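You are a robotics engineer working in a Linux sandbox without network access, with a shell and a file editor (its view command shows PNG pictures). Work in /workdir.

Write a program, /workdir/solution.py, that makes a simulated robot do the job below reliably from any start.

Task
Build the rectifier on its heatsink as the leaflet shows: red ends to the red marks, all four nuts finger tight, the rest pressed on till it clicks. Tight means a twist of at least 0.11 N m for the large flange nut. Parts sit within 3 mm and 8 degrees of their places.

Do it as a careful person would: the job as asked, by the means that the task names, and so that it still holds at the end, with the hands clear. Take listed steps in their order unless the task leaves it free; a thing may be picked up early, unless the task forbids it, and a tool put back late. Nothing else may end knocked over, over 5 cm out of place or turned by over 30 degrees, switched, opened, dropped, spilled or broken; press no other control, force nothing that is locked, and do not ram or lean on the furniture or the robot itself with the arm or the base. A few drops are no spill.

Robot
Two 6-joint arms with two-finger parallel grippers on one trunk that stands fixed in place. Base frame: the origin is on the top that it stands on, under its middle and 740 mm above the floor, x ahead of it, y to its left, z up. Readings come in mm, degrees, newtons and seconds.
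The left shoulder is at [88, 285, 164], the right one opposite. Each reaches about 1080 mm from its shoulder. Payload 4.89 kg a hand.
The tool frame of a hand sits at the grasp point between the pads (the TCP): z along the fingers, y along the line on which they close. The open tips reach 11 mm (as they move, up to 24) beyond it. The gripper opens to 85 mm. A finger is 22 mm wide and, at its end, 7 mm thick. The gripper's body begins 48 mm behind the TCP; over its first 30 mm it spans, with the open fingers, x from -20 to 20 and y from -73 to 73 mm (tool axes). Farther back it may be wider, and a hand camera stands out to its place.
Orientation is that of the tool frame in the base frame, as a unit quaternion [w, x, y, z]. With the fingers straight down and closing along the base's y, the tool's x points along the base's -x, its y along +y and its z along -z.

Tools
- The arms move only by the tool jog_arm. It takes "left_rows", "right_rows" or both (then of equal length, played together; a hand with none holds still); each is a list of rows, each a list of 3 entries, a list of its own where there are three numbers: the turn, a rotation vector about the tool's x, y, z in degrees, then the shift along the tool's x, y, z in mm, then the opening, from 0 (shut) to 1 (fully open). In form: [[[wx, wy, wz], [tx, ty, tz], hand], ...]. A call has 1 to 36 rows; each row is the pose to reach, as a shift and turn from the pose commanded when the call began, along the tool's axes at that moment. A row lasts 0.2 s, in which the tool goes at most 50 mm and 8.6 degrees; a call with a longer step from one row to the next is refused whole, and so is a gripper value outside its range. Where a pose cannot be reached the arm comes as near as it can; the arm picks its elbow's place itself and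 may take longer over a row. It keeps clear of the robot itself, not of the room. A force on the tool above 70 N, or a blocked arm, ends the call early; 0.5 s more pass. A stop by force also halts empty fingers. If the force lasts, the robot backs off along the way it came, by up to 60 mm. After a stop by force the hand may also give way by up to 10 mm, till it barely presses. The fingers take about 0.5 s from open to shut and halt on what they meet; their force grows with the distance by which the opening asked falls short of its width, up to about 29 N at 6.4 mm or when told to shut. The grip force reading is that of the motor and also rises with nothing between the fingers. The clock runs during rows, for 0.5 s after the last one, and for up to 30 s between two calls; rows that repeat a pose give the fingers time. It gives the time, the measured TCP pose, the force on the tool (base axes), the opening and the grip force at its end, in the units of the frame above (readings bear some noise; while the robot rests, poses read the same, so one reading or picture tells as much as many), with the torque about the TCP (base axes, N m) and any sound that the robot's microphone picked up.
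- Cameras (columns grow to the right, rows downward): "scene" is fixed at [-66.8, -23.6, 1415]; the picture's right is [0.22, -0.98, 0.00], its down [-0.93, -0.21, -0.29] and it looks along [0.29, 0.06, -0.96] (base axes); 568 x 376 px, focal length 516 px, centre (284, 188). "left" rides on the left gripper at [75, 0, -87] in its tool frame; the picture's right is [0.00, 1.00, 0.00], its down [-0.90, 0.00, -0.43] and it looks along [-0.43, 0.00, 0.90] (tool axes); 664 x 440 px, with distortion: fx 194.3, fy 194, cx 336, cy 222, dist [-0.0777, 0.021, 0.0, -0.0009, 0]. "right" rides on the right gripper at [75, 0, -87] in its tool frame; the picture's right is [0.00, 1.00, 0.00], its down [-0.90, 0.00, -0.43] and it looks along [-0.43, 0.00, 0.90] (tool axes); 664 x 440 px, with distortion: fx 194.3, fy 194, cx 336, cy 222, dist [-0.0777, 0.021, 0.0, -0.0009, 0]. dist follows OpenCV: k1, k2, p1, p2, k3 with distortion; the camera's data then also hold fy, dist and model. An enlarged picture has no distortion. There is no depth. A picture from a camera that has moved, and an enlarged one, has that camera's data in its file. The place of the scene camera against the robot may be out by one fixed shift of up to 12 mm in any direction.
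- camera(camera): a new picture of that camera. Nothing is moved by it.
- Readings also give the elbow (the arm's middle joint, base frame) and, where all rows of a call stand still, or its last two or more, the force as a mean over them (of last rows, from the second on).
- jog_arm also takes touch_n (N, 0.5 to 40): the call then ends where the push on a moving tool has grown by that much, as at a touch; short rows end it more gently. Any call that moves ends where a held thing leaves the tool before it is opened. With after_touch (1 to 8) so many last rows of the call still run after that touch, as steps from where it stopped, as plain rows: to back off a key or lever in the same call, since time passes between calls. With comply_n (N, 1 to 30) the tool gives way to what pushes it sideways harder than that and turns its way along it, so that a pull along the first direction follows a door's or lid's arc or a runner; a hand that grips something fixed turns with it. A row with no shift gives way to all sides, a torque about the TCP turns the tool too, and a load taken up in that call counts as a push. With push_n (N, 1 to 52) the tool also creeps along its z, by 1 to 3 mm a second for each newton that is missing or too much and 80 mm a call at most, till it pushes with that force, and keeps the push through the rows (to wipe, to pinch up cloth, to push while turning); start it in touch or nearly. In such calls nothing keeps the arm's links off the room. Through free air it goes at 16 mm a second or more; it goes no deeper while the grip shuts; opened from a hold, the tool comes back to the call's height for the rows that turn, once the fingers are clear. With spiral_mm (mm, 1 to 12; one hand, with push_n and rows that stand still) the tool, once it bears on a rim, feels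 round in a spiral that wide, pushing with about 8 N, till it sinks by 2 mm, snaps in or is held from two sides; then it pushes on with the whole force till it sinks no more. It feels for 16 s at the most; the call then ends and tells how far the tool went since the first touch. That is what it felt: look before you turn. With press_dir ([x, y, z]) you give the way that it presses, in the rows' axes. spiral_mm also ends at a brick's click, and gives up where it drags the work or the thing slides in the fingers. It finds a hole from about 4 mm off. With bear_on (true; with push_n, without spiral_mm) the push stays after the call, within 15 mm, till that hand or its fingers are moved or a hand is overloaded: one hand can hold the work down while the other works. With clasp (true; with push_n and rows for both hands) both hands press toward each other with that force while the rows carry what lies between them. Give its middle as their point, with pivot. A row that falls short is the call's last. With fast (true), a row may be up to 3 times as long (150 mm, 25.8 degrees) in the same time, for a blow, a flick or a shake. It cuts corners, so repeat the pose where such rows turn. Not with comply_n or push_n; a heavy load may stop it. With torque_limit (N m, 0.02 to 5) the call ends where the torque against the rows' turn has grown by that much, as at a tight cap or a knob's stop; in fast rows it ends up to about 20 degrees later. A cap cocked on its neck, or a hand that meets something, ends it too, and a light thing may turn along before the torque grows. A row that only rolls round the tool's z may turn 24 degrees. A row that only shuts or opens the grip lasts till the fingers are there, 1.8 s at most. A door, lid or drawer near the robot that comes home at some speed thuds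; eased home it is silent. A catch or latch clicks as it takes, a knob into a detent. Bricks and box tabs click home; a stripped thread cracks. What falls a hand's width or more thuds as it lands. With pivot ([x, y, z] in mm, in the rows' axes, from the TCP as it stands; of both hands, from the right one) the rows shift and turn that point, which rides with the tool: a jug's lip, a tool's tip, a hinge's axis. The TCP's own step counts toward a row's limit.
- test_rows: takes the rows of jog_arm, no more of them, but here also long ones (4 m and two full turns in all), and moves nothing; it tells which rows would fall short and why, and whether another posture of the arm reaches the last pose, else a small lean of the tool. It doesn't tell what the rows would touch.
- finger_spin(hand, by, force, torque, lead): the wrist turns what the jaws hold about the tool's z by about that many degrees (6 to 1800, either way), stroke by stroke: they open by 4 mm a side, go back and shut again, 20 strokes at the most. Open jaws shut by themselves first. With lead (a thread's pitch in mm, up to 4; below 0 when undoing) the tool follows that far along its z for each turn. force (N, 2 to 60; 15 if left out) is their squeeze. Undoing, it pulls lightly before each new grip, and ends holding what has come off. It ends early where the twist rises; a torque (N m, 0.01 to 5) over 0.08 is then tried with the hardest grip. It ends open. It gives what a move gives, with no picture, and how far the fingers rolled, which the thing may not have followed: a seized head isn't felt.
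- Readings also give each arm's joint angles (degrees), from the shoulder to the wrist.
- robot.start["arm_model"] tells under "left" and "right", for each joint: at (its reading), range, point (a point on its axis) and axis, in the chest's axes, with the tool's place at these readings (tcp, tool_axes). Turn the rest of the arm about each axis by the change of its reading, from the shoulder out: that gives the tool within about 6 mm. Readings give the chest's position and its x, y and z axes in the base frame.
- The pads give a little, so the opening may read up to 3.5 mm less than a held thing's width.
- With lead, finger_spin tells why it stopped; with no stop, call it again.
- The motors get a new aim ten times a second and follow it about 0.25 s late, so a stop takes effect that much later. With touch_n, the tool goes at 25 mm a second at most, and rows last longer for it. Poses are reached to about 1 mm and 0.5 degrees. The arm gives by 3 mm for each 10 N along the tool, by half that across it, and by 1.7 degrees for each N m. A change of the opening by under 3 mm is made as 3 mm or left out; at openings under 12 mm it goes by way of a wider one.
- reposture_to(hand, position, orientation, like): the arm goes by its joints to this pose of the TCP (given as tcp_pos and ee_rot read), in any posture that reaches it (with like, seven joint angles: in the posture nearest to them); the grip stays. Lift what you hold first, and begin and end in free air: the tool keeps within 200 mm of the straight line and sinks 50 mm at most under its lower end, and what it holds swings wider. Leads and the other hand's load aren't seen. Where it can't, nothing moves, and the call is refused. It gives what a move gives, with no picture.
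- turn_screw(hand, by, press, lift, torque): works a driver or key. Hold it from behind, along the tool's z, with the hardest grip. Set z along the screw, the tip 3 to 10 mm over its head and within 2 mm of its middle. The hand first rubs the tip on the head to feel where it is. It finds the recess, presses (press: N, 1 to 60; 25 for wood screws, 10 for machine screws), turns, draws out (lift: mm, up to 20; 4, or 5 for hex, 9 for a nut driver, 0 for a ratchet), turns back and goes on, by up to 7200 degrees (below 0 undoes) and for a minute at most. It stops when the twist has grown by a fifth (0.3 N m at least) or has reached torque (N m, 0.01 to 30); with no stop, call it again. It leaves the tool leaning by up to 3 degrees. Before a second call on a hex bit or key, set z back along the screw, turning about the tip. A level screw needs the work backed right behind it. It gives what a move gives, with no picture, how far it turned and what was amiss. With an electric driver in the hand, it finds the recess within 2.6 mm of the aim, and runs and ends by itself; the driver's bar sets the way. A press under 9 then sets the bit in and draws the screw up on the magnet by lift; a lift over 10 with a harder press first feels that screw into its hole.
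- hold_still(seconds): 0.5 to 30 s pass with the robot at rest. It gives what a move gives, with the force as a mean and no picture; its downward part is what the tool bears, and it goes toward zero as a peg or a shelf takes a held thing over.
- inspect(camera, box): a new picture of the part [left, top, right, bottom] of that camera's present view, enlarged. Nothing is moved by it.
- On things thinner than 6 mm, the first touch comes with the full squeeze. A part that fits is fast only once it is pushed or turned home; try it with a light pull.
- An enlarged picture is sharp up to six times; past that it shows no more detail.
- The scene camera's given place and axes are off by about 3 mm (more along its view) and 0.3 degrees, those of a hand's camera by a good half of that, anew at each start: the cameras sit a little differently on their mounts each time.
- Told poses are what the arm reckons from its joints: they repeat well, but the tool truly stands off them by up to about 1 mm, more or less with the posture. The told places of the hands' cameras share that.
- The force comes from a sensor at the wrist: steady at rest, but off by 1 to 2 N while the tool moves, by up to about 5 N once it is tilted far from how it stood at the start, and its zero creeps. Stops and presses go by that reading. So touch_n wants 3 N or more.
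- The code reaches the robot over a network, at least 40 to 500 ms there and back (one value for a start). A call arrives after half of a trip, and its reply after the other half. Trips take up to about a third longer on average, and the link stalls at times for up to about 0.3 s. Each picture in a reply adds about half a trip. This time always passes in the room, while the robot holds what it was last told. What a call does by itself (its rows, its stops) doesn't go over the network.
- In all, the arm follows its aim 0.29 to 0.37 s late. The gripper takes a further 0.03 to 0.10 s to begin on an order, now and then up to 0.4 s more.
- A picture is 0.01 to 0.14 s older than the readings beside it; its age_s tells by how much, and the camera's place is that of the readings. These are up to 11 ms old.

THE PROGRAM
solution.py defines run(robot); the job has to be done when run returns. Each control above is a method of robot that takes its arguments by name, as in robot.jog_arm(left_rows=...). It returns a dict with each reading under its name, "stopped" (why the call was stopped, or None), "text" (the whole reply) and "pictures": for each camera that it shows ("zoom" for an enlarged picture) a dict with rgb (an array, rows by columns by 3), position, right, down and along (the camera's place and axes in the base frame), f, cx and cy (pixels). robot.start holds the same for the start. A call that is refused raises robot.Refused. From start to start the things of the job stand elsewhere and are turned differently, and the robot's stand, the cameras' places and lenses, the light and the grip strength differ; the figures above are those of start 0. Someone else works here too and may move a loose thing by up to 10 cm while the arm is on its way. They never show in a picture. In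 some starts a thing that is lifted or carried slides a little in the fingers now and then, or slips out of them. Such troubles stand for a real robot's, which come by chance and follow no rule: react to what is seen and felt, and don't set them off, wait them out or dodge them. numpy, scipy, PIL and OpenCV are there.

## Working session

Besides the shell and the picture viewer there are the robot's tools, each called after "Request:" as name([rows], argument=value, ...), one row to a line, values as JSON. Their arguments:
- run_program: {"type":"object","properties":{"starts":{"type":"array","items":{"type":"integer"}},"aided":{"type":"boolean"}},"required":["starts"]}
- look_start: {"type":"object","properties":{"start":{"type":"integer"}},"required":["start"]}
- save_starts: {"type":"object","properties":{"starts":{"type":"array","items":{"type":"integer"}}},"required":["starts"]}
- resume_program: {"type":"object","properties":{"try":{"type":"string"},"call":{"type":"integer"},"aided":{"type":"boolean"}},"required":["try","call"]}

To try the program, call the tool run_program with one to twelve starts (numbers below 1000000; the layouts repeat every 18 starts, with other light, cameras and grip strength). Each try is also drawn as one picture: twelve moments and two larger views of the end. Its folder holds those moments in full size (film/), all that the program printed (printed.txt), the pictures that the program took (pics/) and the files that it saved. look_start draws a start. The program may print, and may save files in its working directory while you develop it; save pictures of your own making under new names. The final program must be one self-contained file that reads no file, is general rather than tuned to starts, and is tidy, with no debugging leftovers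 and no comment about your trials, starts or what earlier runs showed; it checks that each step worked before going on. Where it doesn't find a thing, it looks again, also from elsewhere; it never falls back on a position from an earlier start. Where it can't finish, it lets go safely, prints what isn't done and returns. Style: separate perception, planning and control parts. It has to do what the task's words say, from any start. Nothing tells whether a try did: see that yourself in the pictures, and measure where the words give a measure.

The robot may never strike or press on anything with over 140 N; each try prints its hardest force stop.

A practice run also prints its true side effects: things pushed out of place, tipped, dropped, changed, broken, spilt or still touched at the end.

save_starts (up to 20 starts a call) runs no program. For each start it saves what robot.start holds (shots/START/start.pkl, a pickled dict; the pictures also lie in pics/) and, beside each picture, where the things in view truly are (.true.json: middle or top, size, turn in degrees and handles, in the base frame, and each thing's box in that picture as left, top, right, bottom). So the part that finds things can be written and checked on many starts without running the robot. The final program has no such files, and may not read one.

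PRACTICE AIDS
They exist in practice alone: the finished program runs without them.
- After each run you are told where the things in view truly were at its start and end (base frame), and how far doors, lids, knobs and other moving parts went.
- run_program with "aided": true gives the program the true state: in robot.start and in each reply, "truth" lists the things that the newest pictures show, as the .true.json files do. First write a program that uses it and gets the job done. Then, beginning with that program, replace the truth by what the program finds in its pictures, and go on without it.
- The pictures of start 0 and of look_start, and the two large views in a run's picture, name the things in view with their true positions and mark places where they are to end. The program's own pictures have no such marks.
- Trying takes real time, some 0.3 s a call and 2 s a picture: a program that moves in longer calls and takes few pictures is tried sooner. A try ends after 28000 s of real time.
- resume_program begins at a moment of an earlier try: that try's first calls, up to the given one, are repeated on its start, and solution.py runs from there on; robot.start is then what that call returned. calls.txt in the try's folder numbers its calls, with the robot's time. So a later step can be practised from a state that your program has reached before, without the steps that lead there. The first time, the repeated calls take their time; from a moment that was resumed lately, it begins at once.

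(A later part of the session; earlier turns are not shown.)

```bash
cd /workdir; cp -r src /tmp/src_031; ls runs | tail -20; wc -l src/*; grep -l "leant\|blocked\|would meet" runs/031_*/trace.txt
```

```text
029_start117
029_start119
029_start120
029_start121
029_start123
029_start124
029_start125
030_start108
031_start126
031_start127
031_start128
031_start129
031_start130
031_start131
031_start132
031_start133
031_start136
031_start140
031_start142
031_start160
    82 src/00_head.py
   159 src/10_shapes.py
   222 src/12_parts.py
   137 src/20_view.py
    84 src/22_fit.py
    71 src/24_plan.py
   302 src/26_find.py
    65 src/27_measure.py
   175 src/27_search.py
   111 src/28_bench.py
   110 src/30_kinematics.py
   167 src/32_space.py
   264 src/34_moves.py
    73 src/36_lookout.py
   200 src/40_control.py
    75 src/42_crew.py
   462 src/50_job.py
  2759 total
```

```bash
cd /workdir; cat src/00_head.py src/10_shapes.py src/12_parts.py
```

```text
"""Builds the welder's rectifier on its heatsink, in the order of the leaflet.

Lengths are in mm, angles in degrees, poses are 4 x 4 matrices in the base frame.
The file has five parts: shapes, perception, planning, control and the job itself.
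"""
import contextlib
import copy
import functools
import itertools
import math
import re

import cv2
import numpy as np
from scipy.spatial import ConvexHull
from scipy.spatial.distance import cdist
from scipy.spatial.transform import Rotation

X, Y, Z = np.eye(3)


class Setback(Exception):
    """A step did not work out; the job may try it again. The weight tells how much that speaks
    against the pose of the arm: with 1 another pose is better, with 2 this one is of no use."""

    def __init__(self, message, weight=0):
        super().__init__(message)
        self.weight = weight


def unit(v):
    v = np.asarray(v, float)
    return v / np.linalg.norm(v, axis=-1, keepdims=True)


def turn(vector):
    """Rotation matrix of a rotation vector in degrees."""
    return Rotation.from_rotvec(np.asarray(vector, float), degrees=True).as_matrix()


def turn_vector(matrix):
    return Rotation.from_matrix(matrix[:3, :3]).as_rotvec(degrees=True)


def pose(position=(0, 0, 0), rotation=None):
    result = np.eye(4)
    result[:3, 3] = position
    if rotation is not None:
        result[:3, :3] = rotation
    return result


def inverse(frame):
    return pose(-frame[:3, :3].T @ frame[:3, 3], frame[:3, :3].T)


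def apply(frame, points):
    return np.asarray(points, float) @ frame[:3, :3].T + frame[:3, 3]


def shifted(frame, offset):
    return pose(frame[:3, 3] + offset, frame[:3, :3])


def angle_between(a, b):
    return math.degrees(math.acos(np.clip(unit(a) @ unit(b), -1, 1)))


def wrap(angle, period=360.0):
    return (angle + period / 2) % period - period / 2


def heading(vector):
    return math.degrees(math.atan2(vector[1], vector[0]))


def gap(a, b):
    """Distance and angle between two poses."""
    return (np.linalg.norm(a[:3, 3] - b[:3, 3]),
            np.linalg.norm(turn_vector(a[:3, :3].T @ b[:3, :3])))


# ======================================================================================
# Shapes: the parts as convex solids, flat marks and holes
# ======================================================================================

class Solid:
    """A convex solid of one colour, with its faces and edges."""

    def __init__(self, points, colour, drawn=True):
        self.points, self.colour, self.drawn = np.asarray(points, float), colour, drawn
        hull, planes = ConvexHull(self.points), []
        self.volume = hull.volume
        for plane in hull.equations:
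            if not any(np.abs(plane - known).max() < 1e-4 for known in planes):
                planes.append(plane)
        self.planes = np.array(planes)
        self.faces, sides = [], {}
        for number, plane in enumerate(self.planes):
            corners = np.flatnonzero(np.abs(self.points @ plane[:3] + plane[3]) < 1e-3)
            spokes = self.points[corners] - self.points[corners].mean(0)
            across = np.cross(plane[:3], spokes[0])
            corners = corners[np.argsort(np.arctan2(spokes @ across, spokes @ spokes[0]))]
            self.faces.append(corners)
            for a, b in zip(corners, np.roll(corners, -1)):
                sides.setdefault((min(a, b), max(a, b)), []).append(number)
        self.edges = [(a, b, *pair) for (a, b), pair in sides.items() if len(pair) == 2]

    def placed(self, frame):
        return Solid(apply(frame, self.points), self.colour, self.drawn)

    def hides(self, points, eye):
        """Which of the points lie behind this solid, seen from the eye."""
        depth = points @ self.planes[:, :3].T + self.planes[:, 3] + 0.04
        slope = (self.planes[:, :3] @ eye + self.planes[:, 3] + 0.04) - depth
        crossing = -depth / np.where(np.abs(slope) < 1e-9, 1e-9, slope)
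        enter = np.where(slope < 0, crossing, 0).max(1)
        leave = np.where(slope >= 0, crossing, 1).min(1)
        return enter < leave


class Mark:
    """A convex outline on a face that looks up (or down); with a depth, the rim of a hole."""

    def __init__(self, outline, z, colour=None, depth=0.0, facing=1, drawn=True):
        self.points = np.c_[outline, np.full(len(outline), float(z))]
        self.colour, self.depth, self.normal, self.drawn = colour, depth, facing * Z, drawn

    def placed(self, frame):
        points = apply(frame, self.points)
        return Mark(points[:, :2], points[0, 2], self.colour, self.depth, self.normal[2], self.drawn)

    def shows(self, points, eye):
        """Which points at the bottom of the hole are seen through its mouth."""
        share = (self.points[0, 2] - points[:, 2]) / (eye[2] - points[:, 2])
        through = points[:, :2] + share[:, None] * (eye[:2] - points[:, :2])
        corner = self.points[:, :2]
        side = np.roll(corner, -1, 0) - corner
        inward = unit(np.c_[-side[:, 1], side[:, 0]])
        return (through @ inward.T - (corner * inward).sum(1)).min(1) > 0.15


def block(xs, ys, zs, colour, bevel=0.0, drawn=True):
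    middle = np.array([np.mean(xs), np.mean(ys), np.mean(zs)])
    half = np.abs([xs[1] - xs[0], ys[1] - ys[0], zs[1] - zs[0]]) / 2
    signs = np.array(list(itertools.product((-1, 1), repeat=3)))
    halves = [half - bevel * (1 - axis) for axis in np.eye(3)] if bevel else [half]
    return Solid(np.vstack([middle + signs * h for h in halves]), colour, drawn)


def circle(radius, x=0.0, y=0.0, sides=24):
    angles = np.arange(sides) * 2 * np.pi / sides
    return np.c_[x + radius * np.cos(angles), y + radius * np.sin(angles)]


def oblong(width, length, x=0.0, y=0.0):
    return np.array([[-1, -1], [1, -1], [1, 1], [-1, 1]]) * [width / 2, length / 2] + [x, y]


def turned(profile, colour, x=0.0, y=0.0, sides=24):
    """A solid of revolution from (radius, height) pairs."""
    return Solid(np.vstack([np.c_[circle(r, x, y, sides), np.full(sides, z)]
                            for r, z in profile]), colour)


class Shape:
    """Solids and marks in one frame, with points sampled along all their edges."""

    def __init__(self, solids, marks=(), spacing=1.5):
        self.solids, self.marks = list(solids), list(marks)
        corners, edges = [], []
        for solid in self.solids:
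            first = len(corners)
            corners.extend(solid.points)
            if solid.drawn:
                edges += [(first + a, first + b, solid.planes[f, :3], solid.planes[g, :3], -1)
                          for a, b, f, g in solid.edges]
        for number, mark in enumerate(self.marks):
            for sunk in {0.0, mark.depth} if mark.drawn else ():
                first, count = len(corners), len(mark.points)
                corners.extend(mark.points - sunk * mark.normal)
                edges += [(first + k, first + (k + 1) % count, mark.normal, mark.normal,
                           number if sunk else -1) for k in range(count)]
        self.corners = np.array(corners)
        samples = []
        for a, b, *rest in edges:
            count = max(1, round(np.linalg.norm(self.corners[a] - self.corners[b]) / spacing))
            samples += [(a, b, (k + 0.5) / count, *rest) for k in range(count)]
        self.start, self.end, self.share, self.left, self.right, self.hole = (
            np.array(column) for column in zip(*samples))
        run = self.corners[self.end] - self.corners[self.start]
        self.points = self.corners[self.start] + self.share[:, None] * run
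        self.tangents = unit(run)
        self.sharp = ((self.left * self.right).sum(1) < 0.9) | np.all(self.left == self.right, 1)
        self.hull = self.corners[ConvexHull(self.corners).vertices]
        self.low, self.high = self.hull.min(0), self.hull.max(0)
        self.middle = (self.low + self.high) / 2
        self.centroid = np.average([solid.points.mean(0) for solid in self.solids], 0,
                                   [solid.volume for solid in self.solids])
        self.radius = np.linalg.norm(self.hull - self.middle, axis=1).max()
        self.planes = np.vstack([solid.planes for solid in self.solids])
        self.firsts = np.cumsum([0] + [len(solid.planes) for solid in self.solids[:-1]])

    def distance(self, points, far):
        """About how near the nearest of the points comes (below 0: inside), at most `far`."""
        points = points[((points > self.low - far) & (points < self.high + far)).all(1)]
        if not len(points):
            return far
        heights = points @ self.planes[:, :3].T + self.planes[:, 3]
        return min(far, np.maximum.reduceat(heights, self.firsts, axis=1).min())

    def hides(self, points, eye):
        hidden = np.zeros(len(points), bool)
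        for solid in self.solids:
            hidden |= solid.hides(points, eye)
        return hidden

    def visible(self, eye):
        """Numbers of the edge samples that can be seen from the eye (in the shape's frame)."""
        sight = unit(eye - self.points)
        left, right = (self.left * sight).sum(1) > 0.02, (self.right * sight).sum(1) > 0.02
        seen = np.flatnonzero(np.where(self.sharp, left | right, left ^ right)
                              & (np.abs((self.tangents * sight).sum(1)) < 0.97))
        tested = self.points[seen]
        clear = np.ones(len(seen), bool)
        for number in set(self.hole[seen]) - {-1}:
            inside, mark = self.hole[seen] == number, self.marks[number]
            clear[inside] = mark.shows(tested[inside], eye)
            tested[inside] += mark.depth * mark.normal
        return seen[clear & ~self.hides(tested, eye)]


def shape_gap(first, first_pose, second, second_pose, far=10.0):
    """The distance between two shapes, at most `far`."""
    between = inverse(first_pose) @ second_pose
    if np.linalg.norm(apply(between, second.middle) - first.middle) > first.radius + second.radius + far:
        return far
    return min(first.distance(apply(between, second.points), far),
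               second.distance(apply(inverse(between), first.points), far))


def module_shape():
    solids = [block((-17, 17), (-47, 47), (0, 5), None),
              block((-17, 17), (-33, 33), (5, 25), "black", 2.0),
              block((-17.1, 17.1), (-33.4, -30.6), (12, 24.2), "red", 0.6)]
    holes = []
    for side in (-1, 1):
        solids += [block((-10.9, 10.9), (side * 11.1, side * 28.9), (25, 25.8), "brass"),
                   turned([(4, 25.8), (4, 34.6), (3.05, 36.5)], "brass", 0, side * 20, 16),
                   block((side * 16.5, side * 17.05), (-16.2, 24.2), (8.5, 21), None)]
        holes.append(Mark(circle(2.85, 0, side * 41, 16), 5, depth=5))
    return Shape(solids, holes, 2.0)


def link_shape(sleeve):
    tab = [(67 + x * thick, y * wide, z) for x in (-1, 1) for y in (-1, 1)
           for thick, wide, z in ((1.5, 10, 18), (1.5, 10, 40.3), (0.3, 8.6, 42.3))]
    return Shape([block((-70, 45), (-10, 10), (0, 3), "copper"),
                  block((45, 63.5), (-10.4, 10.4), (0.4, 3.2), sleeve),
                  block((63.5, 70.5), (-12, 12), (0.4, 18), sleeve, 1.0),
                  block((44, 68.5), (-10, 10), (0, 0.3), "copper", drawn=False),
                  Solid(tab, "copper")],
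                 [Mark(circle(4.55, x, 0, 20), z, "hole", 3, facing)
                  for x in LINK_HOLES for z, facing in ((3, 1), (0, -1))], 2.0)


def capacitor_shape():
    foot = [(x * (7 - cut), y * (15.5 - cut), z) for x in (-1, 1) for y in (-1, 1)
            for cut, z in ((1.0, 0), (0, 1.3), (0, 9))]
    return Shape([Solid(foot, "yellow"), block((-7, 7), (-15.5, 15.5), (7, 25.8), "yellow", 2.0)],
                 spacing=1.2)


def switch_shape():
    return Shape([turned([(6.85, 0), (8, 1.2), (8, 6.8)], None),
                  turned([(8, 6.8), (8, 17.8), (7, 19)], "white"),
                  turned([(2.55, 19), (2.55, 19.3)], "red", sides=16)],
                 [Mark(circle(radius), 0, colour, facing=-1, drawn=False)
                  for radius, colour in ((6.8, "white"), (2.5, "blank"))], 1.2)


def nut_shape():
    return Shape([turned([(8.8, 0), (8.8, 1.1), (6.4, 2.4)], "steel"),
                  turned([(7.52, 1.5), (7.52, 11)], "steel", sides=6)],
                 [Mark(circle(4.15, sides=16), 11, "hole"),
                  Mark(circle(4.15, sides=16), 0, "hole", facing=-1)], 1.0)


def boot_shape():
    return Shape([block((-6, 6), (-13.8, 13.8), (0, 24.5), "red"),
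                  block((-6, 6), (-13.9, 13.9), (24.5, 27.5), "red", 0.8)], spacing=1.2)


def sensor_shape():
    clips = [block((-6, 6), (side * 13.5, side * 17.5), (15, 17), "white") for side in (-1, 1)]
    return Shape([block((-11, 11), (-19, 19), (0, 15), "blue")] + clips,
                 [Mark(oblong(3.6, 20.6), 15, "hole")], 1.2)


def heatsink_shape():
    """In its frame z = 0 is the top face, and the red marks lie toward -y."""
    solids = [block((-99.1, 99.1), (-64.1, 64.1), (-4, 0), None),
              block((-88.55, -67.45), (-55.05, -16.95), (0, 8), None),
              block((66, 90), (23, 47), (0, 6), None)]
    marks = [Mark(oblong(14.4, 31.4, -78, -36), 8, depth=8), Mark(circle(8.2, 78, 35), 6, depth=6)]
    for x in (-36, 36):
        marks += [Mark(oblong(24, 8, x, -57), 0.05, "red"), Mark(oblong(31, 70, x), 0.05)]
        solids += [turned([(2.6, 0), (2.6, 8), (1.05, 11)], None, x, y, 8) for y in (-41, 41)]
    return Shape(solids, marks, 2.5)


def rest_shape():
    return Shape([block((-51, -39), (-50, 50), (0, 14), "wood"),
                  block((39, 51), (-50, 50), (0, 14), "wood"),
                  block((-39, 39), (-12, 12), (0, 4), "wood")], spacing=3.0)


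FULL_OPENING = 85.0


def tip_reach(width):
    """How far the finger tips reach beyond the TCP at an opening."""
    return 25.0 - 57.15 * (1 - math.sqrt(1 - ((width / 2 - 5.6) / 57.15) ** 2))


def pads_shape(width):
    """The two finger pads at an opening, in the tool's frame."""
    tip, inner = tip_reach(width), width / 2 + 0.1
    outline = ((11, tip - 37.3), (11, tip - 3.4), (8.4, tip))
    return Shape([Solid([(k * x, side * (inner + y), z) for x, z in outline for k in (-1, 1)
                         for y in layer], None)
                  for side in (-1, 1) for layer in ((0, 1.56), (1.56, 6.6))], spacing=1.2)


@functools.lru_cache(maxsize=None)
def hand_shape(width):
    """The whole gripper with its camera at an opening, in the tool's frame."""
    tip, inner = tip_reach(width), width / 2
    solids = [block((-20, 20), (-42, 42), (-105, -48), None),
              block((-56, 38), (-38, 38), (-150, -82), None),
              block((38, 98), (-21, 21), (-126, -84), None)]
    for side in (-1, 1):
        linkage = ((12, inner, tip - 38), (12, inner + 16, tip - 38), (13, inner + 32, tip - 43),
                   (19.5, 63 + width / 8, tip - 92), (19.5, 7, -80), (19.5, inner, tip - 48))
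        solids += [block((-11, 11), (side * inner, side * (inner + 6.7)), (tip - 38, tip), None),
                   block((-8, 8), (side * (inner + 6), side * (inner + 13.5)), (tip - 38, tip - 6), None),
                   Solid([(k * x, side * y, z) for x, y, z in linkage for k in (-1, 1)], None)]
    return Shape(solids, spacing=5.0)


class Grip:
    """Where a part can be pinched: the line of closing, the width there, and the patch for the
    pads, given by its middle, half its length and half its height. They `cover` that much of it."""

    def __init__(self, axis, width, middle, half_length, half_height, cover=0.28):
        self.axis, self.width, self.middle, self.cover = unit(axis), width, np.array(middle, float), cover
        self.up = X if self.axis[2] else Z
        steps = np.array(list(itertools.product(np.linspace(-1, 1, 7), repeat=2)))
        self.patch = self.middle + steps @ [half_length * np.cross(self.up, self.axis), half_height * self.up]


def round_grips(width, height, half_height, cover):
    return tuple(Grip(turn(Z * angle) @ X, width, (0, 0, height), 4.0, half_height, cover)
                 for angle in range(0, 180, 30))


class Kind:
    """A kind of part, found by a patch of its `colour` of some least area and width. `period` is
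    the turn about its z after which it looks the same (0: any), `ups` are the directions in its
    frame that can point up when it lies on the bench. The best grips come first. `mark` is a
    colour that tells it from its like, or its top from its bottom."""

    def __init__(self, name, shape, colour, least_patch, period, grips=(), ups=(Z,), count=1, mark=None):
        self.name, self.shape, self.colour, self.period = name, shape, colour, period
        self.least_area, self.least_width = least_patch
        self.grips, self.ups, self.count, self.mark = grips, ups, count, mark
        self.round = period < 90
        self.unsteady = colour == "copper"

    def yaws(self, up, fineness):
        """Turns about the vertical that differ for a lie: the larger the part, the more of them."""
        span = (self.period or 1) if abs(up[2]) > 0.99 else 360
        return np.arange(0, span, min(15, fineness / self.shape.radius))


LINK_HOLES = (-54.0, 18.0)
LINK_GRIPS = (Grip(X, 3.0, (67, 0, 30), 8, 10), Grip(Y, 24.0, (67, 0, 10), 3, 7),
              Grip(Z, 3.0, (0, 0, 1.5), 7, 8),
              *(Grip(Y, 20.0, (x, 0, 1.0), 6, 2.5, 0.85) for x in (14, -8, 34)))
LINK_UPS = (Z, unit((0.018, 1, 0)), unit((0.018, -1, 0)), unit((0.28, 0, -1)))
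BOX_UPS = (Z, X, Y, -Z)

MODULE = Kind("diode module", module_shape(), "black", (200, 4), 360,
              (Grip(X, 34.0, (0, 0, 15), 8, 8), Grip(Y, 66.4, (0, 0, 17), 8, 6),
               Grip(X, 34.0, (0, 16, 15), 8, 8), Grip(X, 34.0, (0, -16, 15), 8, 8),
               Grip(X, 34.0, (0, 0, 5), 8, 5)),
              (Z, X, -X, unit((0.69, 0, -0.72)), unit((-0.69, 0, -0.72))), count=2)
CAPACITOR = Kind("snubber capacitor", capacitor_shape(), "yellow", (120, 0), 180,
                 (Grip(Y, 31.0, (0, 0, 17.5), 5, 6.5), Grip(X, 14.0, (0, 0, 17.5), 8, 6.5),
                  Grip(Z, 25.8, (0, 0, 12.9), 11, 5)), BOX_UPS)
SWITCH = Kind("thermal switch", switch_shape(), "white", (50, 0), 0,
              (*round_grips(16.0, 13.2, 4.5, 0.55), Grip(Z, 19.3, (0, 0, 9.6), 5, 5)), (Z, X, -Z),
              mark="red")
BLACK_LINK, RED_LINK = (Kind(sleeve + " sleeved link", link_shape(sleeve), "copper", (200, 0), 360,
                             LINK_GRIPS, LINK_UPS, mark=sleeve) for sleeve in ("black", "red"))
NUT = Kind("large flange nut", nut_shape(), "steel", (40, 0), 60,
           (*round_grips(15.0, 7.2, 3.6, 0.6), *round_grips(17.6, 0.5, 5.0, 0.85),
            Grip(Z, 11.0, (0, 0, 5.5), 6, 6, 0.5)),
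           (Z, unit((1, 0, -0.14)), unit((0, 1, -0.23)), -Z), count=4)
BOOT = Kind("terminal boot", boot_shape(), "red", (120, 0), 180,
            (Grip(Y, 27.6, (0, 0, 16), 5, 8), Grip(X, 12.0, (0, 0, 16), 8, 8),
             Grip(Z, 27.5, (0, 0, 13.7), 10, 4)), BOX_UPS)
SENSOR = Kind("current sensor", sensor_shape(), "blue", (120, 0), 180,
              (Grip(Y, 38.0, (0, 0, 8.5), 8, 6), Grip(X, 22.0, (0, 0, 8.5), 8, 6),
               Grip(Z, 15.0, (0, 0, 7.5), 8, 8)), BOX_UPS)
LINK_REST = Kind("link rest", rest_shape(), "wood", (500, 0), 180)
KINDS = (BLACK_LINK, RED_LINK, MODULE, LINK_REST, CAPACITOR, SENSOR, BOOT, SWITCH, NUT)

HEATSINK = heatsink_shape()
HEATSINK_TOP = 46.0
HEATSINK_BODY = Shape([block((-106, 106), (-75, 75), (-HEATSINK_TOP, -22), None),
                       block((-100, 100), (-65, 65), (-22, 0), None)] + HEATSINK.solids[1:],
                      spacing=6.0)
LEAFLET_WIDTH = 420.0
LEAFLET = Shape([Solid([(x * LEAFLET_WIDTH / 2, y, z) for x in (-1, 1)
                        for y, z in ((0, 0), (153, 265), (193, 0))], None)], spacing=20.0)
PAD_TOP, LINK_THICKNESS, COLLAR_TOP, STUD_TOP, PITCH = 25.8, 3.0, 18.0, 36.5, 1.25


class Step:
    """One part to fit: its place in the heatsink's frame, how it is made fast there, and how far
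    above that place it first meets the work. `press` is the height of the face to press on."""

    def __init__(self, name, kind, place, fastening, entry, press=None):
        self.name, self.kind, self.place = name, kind, place
        self.fastening, self.entry, self.press = fastening, entry, press


RED_PLACE, BLACK_PLACE = pose((18, -20, PAD_TOP)), pose((-18, 20, PAD_TOP), turn(Z * 180))
ON_TAB, NUT_SEAT = pose((67, 0, COLLAR_TOP)), PAD_TOP + LINK_THICKNESS
STEPS = (Step("first diode module", MODULE, pose((36, 0, 0)), "click", 11.0, 25.0),
         Step("second diode module", MODULE, pose((-36, 0, 0)), "click", 11.0, 25.0),
         Step("snubber capacitor", CAPACITOR, pose((-78, -36, 0)), "click", 8.0, 25.8),
         Step("thermal switch", SWITCH, pose((78, 35, 0)), "click", 6.0, 19.3),
         Step("red link", RED_LINK, RED_PLACE, "lay", STUD_TOP - PAD_TOP),
         Step("black link", BLACK_LINK, BLACK_PLACE, "lay", STUD_TOP - PAD_TOP),
         *(Step(f"nut {number}", NUT, pose((x, y, NUT_SEAT)), "screw", STUD_TOP - NUT_SEAT)
           for number, (x, y) in enumerate(((36, -20), (-36, 20), (-36, -20), (36, 20)), 1)),
         Step("terminal boot", BOOT, RED_PLACE @ ON_TAB, "click", 24.3, 27.5),
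         Step("current sensor", SENSOR, BLACK_PLACE @ ON_TAB, "click", 24.3, 15.0))


@functools.lru_cache(maxsize=None)
def assembly_shape(count):
    """The heatsink with the parts of the first steps, but for the nuts, whose turn is unknown."""
    solids, marks = list(HEATSINK.solids), list(HEATSINK.marks)
    for step in STEPS[:count]:
        if step.kind is not NUT:
            solids += [solid.placed(step.place) for solid in step.kind.shape.solids]
            marks += [mark.placed(step.place) for mark in step.kind.shape.marks]
    return Shape(solids, marks, 2.0)
```

```bash
cd /workdir; cat src/40_control.py src/42_crew.py
```

```text
# ======================================================================================
# Control: moving the arms and taking pictures
# ======================================================================================

POSE_SCATTER = np.diag(np.square([0.4] * 3 + [0.2] * 3))
SHORTFALL = 4.0


class Arm:
    """One arm with its gripper and camera. The rows of a call count from the commanded pose,
    which is not told, so `aim` estimates it from the rows given and the poses measured."""

    def __init__(self, robot, side):
        self.robot, self.side = robot, side
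        self.linkage = Linkage(robot.start["arm_model"][side], np.array(robot.start["chest position"]))
        self.read(robot.start)
        self.hand = min(1.0, self.width / FULL_OPENING)
        self.forget_aim()
        self.lens = View(robot.start["pictures"][side])
        self.lens_on_tool = inverse(self.tool) @ self.lens.told
        self.mount, self.mount_share, self.calibrations = np.eye(4), 0.0, 0
        self.hold = None

    def read(self, reply):
        self.reply = reply
        w, x, y, z = reply[self.side + "_ee_rot"]
        self.tool = pose(reply[self.side + "_tcp_pos"], Rotation.from_quat([x, y, z, w]).as_matrix())
        self.width = max(0.0, reply[self.side + "_grip_width"])
        self.force = np.array(reply[self.side + "_wrist_force"], float)
        return reply

    def call(self, name, **arguments):
        try:
            return getattr(self.robot, name)(**arguments)
        except self.robot.Refused as refusal:
            self.forget_aim()
            raise Setback(f"{name} was refused: {refusal}") from refusal

    @property
    def holding(self):
        """Whether the shut fingers stand as far apart as the part that they should hold is wide."""
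        width = self.hold.grip.width if self.hold else math.inf
        return self.hand == 0 and max(width - 4.5, 0.4 * width) < self.width < width + 3.5

    @property
    def load(self):
        """The pose of the part in the hand."""
        return self.tool @ inverse(self.hold.tool)

    @property
    def calibrated(self):
        return self.mount_share > 0.8 or self.calibrations > 3

    @property
    def posture(self):
        return self.linkage.posture(self.tool)

    def forget_aim(self):
        self.aim, self.doubt = self.tool.copy(), POSE_SCATTER.copy()

    def _learn_aim(self, target):
        carry = np.eye(6)
        carry[:3, 3:] = np.radians(np.cross(np.eye(3), target[:3, 3] - self.aim[:3, 3]).T)
        doubt = carry @ self.doubt @ carry.T + 0.01 * POSE_SCATTER
        miss = np.r_[self.tool[:3, 3] - target[:3, 3], turn_vector(self.tool[:3, :3] @ target[:3, :3].T)]
        if np.linalg.norm(self.force) > 4.0:
            self.aim, self.doubt = target, doubt
        elif miss @ np.linalg.solve(doubt + POSE_SCATTER, miss) > 40:
            self.forget_aim()
        else:
            gain = doubt @ np.linalg.inv(doubt + POSE_SCATTER)
            self.aim, self.doubt = nudged(target, gain @ miss, target[:3, 3]), doubt - gain @ doubt

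    def jog(self, poses, **options):
        """One call through the poses. Tells whether it ran to its end."""
        steps = [inverse(self.aim) @ target for target in poses]
        rows = [[turn_vector(step).tolist(), step[:3, 3].tolist(), self.hand] for step in steps]
        reply = self.read(self.call("jog_arm", **{self.side + "_rows": rows}, **options))
        if reply["stopped"] or "push_n" in options or "comply_n" in options:
            self.forget_aim()
        else:
            self._learn_aim(poses[-1])
        return not reply["stopped"]

    def follow(self, poses, **options):
        """Goes through the poses in as many calls as it takes. Tells whether all ran."""
        poses = list(poses)
        while poses:
            count = 1
            while count < min(36, len(poses)) and gap(self.aim, poses[count])[1] < 150:
                count += 1
            if not self.jog(poses[:count], **options):
                return False
            if count < len(poses) and gap(self.tool, poses[count])[0] > 48:
                return False
            poses = poses[count:]
        return True

    def slide(self, target, step=30.0, **options):
        """Goes straight to a pose."""
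        distance, angle = gap(self.aim, target)
        count = max(1, math.ceil(max(distance / step, angle / 7.5)))
        swing = turn_vector(self.aim[:3, :3].T @ target[:3, :3])
        return self.follow([pose(self.aim[:3, 3] + share * (target[:3, 3] - self.aim[:3, 3]),
                                 self.aim[:3, :3] @ turn(share * swing))
                            for share in np.arange(1, count + 1) / count], **options)

    def move(self, target, step=30.0):
        """Goes straight to a pose through what should be free air."""
        ran = self.slide(target, step)
        if ran and max(gap(self.tool, target)) > SHORTFALL:
            self.forget_aim()
            ran = self.slide(target, step)
        self._check(ran, target)

    def travel(self, poses):
        self._check(self.follow(poses), poses[-1])

    def _check(self, ran, target):
        if self.hold and not self.holding:
            raise Setback("the part has left the fingers")
        if not ran:
            raise Setback(f"the {self.side} arm was stopped: {self.reply['stopped']}", 2)
        if max(gap(self.tool, target)) > SHORTFALL:
            raise Setback(f"the {self.side} arm fell short of its pose", 2)

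    def feel(self, target, force=4.0, step=3.0):
        """Goes gently toward a pose. Tells whether it touched something on the way."""
        touched = not self.slide(target, step, touch_n=force)
        self._check(True, self.tool if touched else target)
        return touched

    def press(self, force, rows=4, **options):
        """Pushes along the fingers where the tool stands. Tells whether something clicked."""
        self.jog([self.aim] * rows, push_n=force, **options)
        return bool(re.search(r"heard:.*(snap|click)", self.reply["text"]))

    def twist(self, angle, pivot, force):
        """Turns the tool clockwise about the vertical through a point, and pushes meanwhile."""
        self.jog([nudged(self.aim, np.r_[0, 0, 0, -Z * part], pivot) for part in np.arange(7.5, angle + 1, 7.5)],
                 push_n=force)

    def spin(self, angle, torque):
        """Turns a nut with the fingers. Gives how far they rolled, and why they stopped early."""
        reply = self.read(self.call("finger_spin", hand=self.side, by=angle, force=15, torque=torque,
                                    lead=PITCH))
        self.forget_aim()
        self.hand = min(1.0, self.width / FULL_OPENING)
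        rolled = re.search(r"fingers rolled: (-?[\d.]+)", reply["text"])
        return abs(float(rolled.group(1))) if rolled else 0.0, reply["stopped"]

    def set_opening(self, width):
        """The opening for the rows to come."""
        self.hand = float(np.clip(width / FULL_OPENING, 0, 1))

    def open_to(self, width):
        self.set_opening(width)
        self.jog([self.aim])

    def calibrate(self):
        """Finds how the camera sits on the hand, from the pads at several openings."""
        hand, views = self.hand, []
        for width in (44, 32, 20):
            self.open_to(width)
            self.read(self.call("hold_still", seconds=0.5))
            views.append(self.look_at(apply(self.tool, pads_shape(self.width).hull)))
        fit = fit_mount(views)
        if fit.share > max(self.mount_share, 0.5):
            self.mount, self.mount_share = fit.pose, fit.share
        self.calibrations += 1
        self.open_to(hand * FULL_OPENING)

    def predicted_view(self, tool):
        """The hand's whole picture as it would be with the tool at a pose."""
        view = copy.copy(self.lens)
        view.told, view.mount = tool @ self.lens_on_tool, self.mount
        return view

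    def _view(self, picture):
        view = View(picture, self.mount, opening=self.width)
        view.tool = view.told @ inverse(self.lens_on_tool)
        return view

    def look(self, box=None):
        """A picture of the whole view, or an enlarged one of a box in it."""
        if box is None:
            return self._view(self.call("camera", camera=self.side)["pictures"][self.side])
        return self._view(self.call("inspect", camera=self.side, box=box)["pictures"]["zoom"])

    def look_at(self, points, margin=8.0):
        """An enlarged picture that just takes in the points, with a margin in mm."""
        whole = self.predicted_view(self.tool)
        pixels, size = whole.project(points), np.array([whole.width, whole.height], float)
        low, high = np.clip(pixels.min(0), 0, size), np.clip(pixels.max(0), 0, size)
        extent = high - low + 2 * margin * whole.scale(np.mean(points, 0))
        half = size / 2 * np.clip((extent / size).max(), 1 / 6, 1)
        middle = np.clip((low + high) / 2, half, size - half)
        return self.look([int(round(v)) for v in (*(middle - half), *(middle + half))])


class Crew:
    """Both arms: one is out at a time, while the other is parked."""

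    def __init__(self, robot):
        self.arms = {side: Arm(robot, side) for side in ("left", "right")}
        self.linkages = {side: arm.linkage for side, arm in self.arms.items()}
        self.lenses = {side: arm.predicted_view for side, arm in self.arms.items()}
        self.arm, self.parking, self.room = self.arms["right"], 0, unknown_room()

    @property
    def clock(self):
        return max(arm.reply["clock"] for arm in self.arms.values())

    def space(self, arm=None):
        arm = arm or self.arm
        other = self.arms[other_side(arm.side)]
        return Space(arm.linkage, self.room, np.vstack(other.linkage.spheres(other.posture)),
                     arm.hold.load if arm.hold else None)

    def spheres(self):
        """The robot as it stands, but for the hand that is out."""
        return np.vstack([MAST, self.space().other, *self.arm.linkage.spheres(self.arm.posture)[:3]])

    def _reach(self, arm, posture):
        """Takes an arm to a posture. Tells whether there was a way."""
        if posture is not None and np.abs(arm.posture - posture).max() < 2:
            return True
        path = None if posture is None else self.space(arm).path(arm.linkage.posture(arm.aim), posture)
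        if path is not None:
            arm.travel([arm.linkage.tool(step) for step in path])
        return path is not None

    def has_room(self, tool):
        """Whether the links of the arm that is out are clear of everything with the tool at a pose."""
        return self.space().clearance(self.arm.linkage.posture(tool), False) > 1

    def go(self, tool):
        """Takes the arm that is out to a pose in free air."""
        if not (self.has_room(tool) and self._reach(self.arm, self.arm.linkage.posture(tool))):
            raise Setback(f"the {self.arm.side} arm has no free way", 2)
        if not self.arm.calibrated and not self.arm.hold:
            self.arm.calibrate()

    def go_before(self, tool):
        """Brings the empty hand to where it goes in along its fingers."""
        self.go(self.space().hover(tool, -tool[:3, 2], 60))

    def go_over(self, tool):
        """Brings the loaded hand to where it goes straight down."""
        self.go(self.space().hover(tool, Z, 40))

    def back_out(self, least=0):
        """Takes the hand out of the work: straight up with a load, else back along its fingers."""
        arm = self.arm
        goal = self.space().hover(arm.aim, Z if arm.hold else -arm.aim[:3, 2], least)
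        if gap(goal, arm.aim)[0] > 1:
            arm.move(goal)

    def use(self, side, parking=0):
        """Parks the other arm, so that this one can go out."""
        arm, other = self.arms[side], self.arms[other_side(side)]
        if not (self._reach(other, PARKING[parking])
                or self._reach(arm, PARKING[0]) and self._reach(other, PARKING[parking])):
            raise Setback(f"the {other.side} arm has no way to park", 1)
        self.arm, self.parking = arm, parking

    def raise_hands(self):
        for arm in self.arms.values():
            if arm.tool[2, 3] < LOOKOUT_HEIGHT:
                arm.slide(shifted(arm.aim, Z * (LOOKOUT_HEIGHT - arm.tool[2, 3])), 40)

    def park(self):
        self._reach(self.arm, PARKING[0])
```

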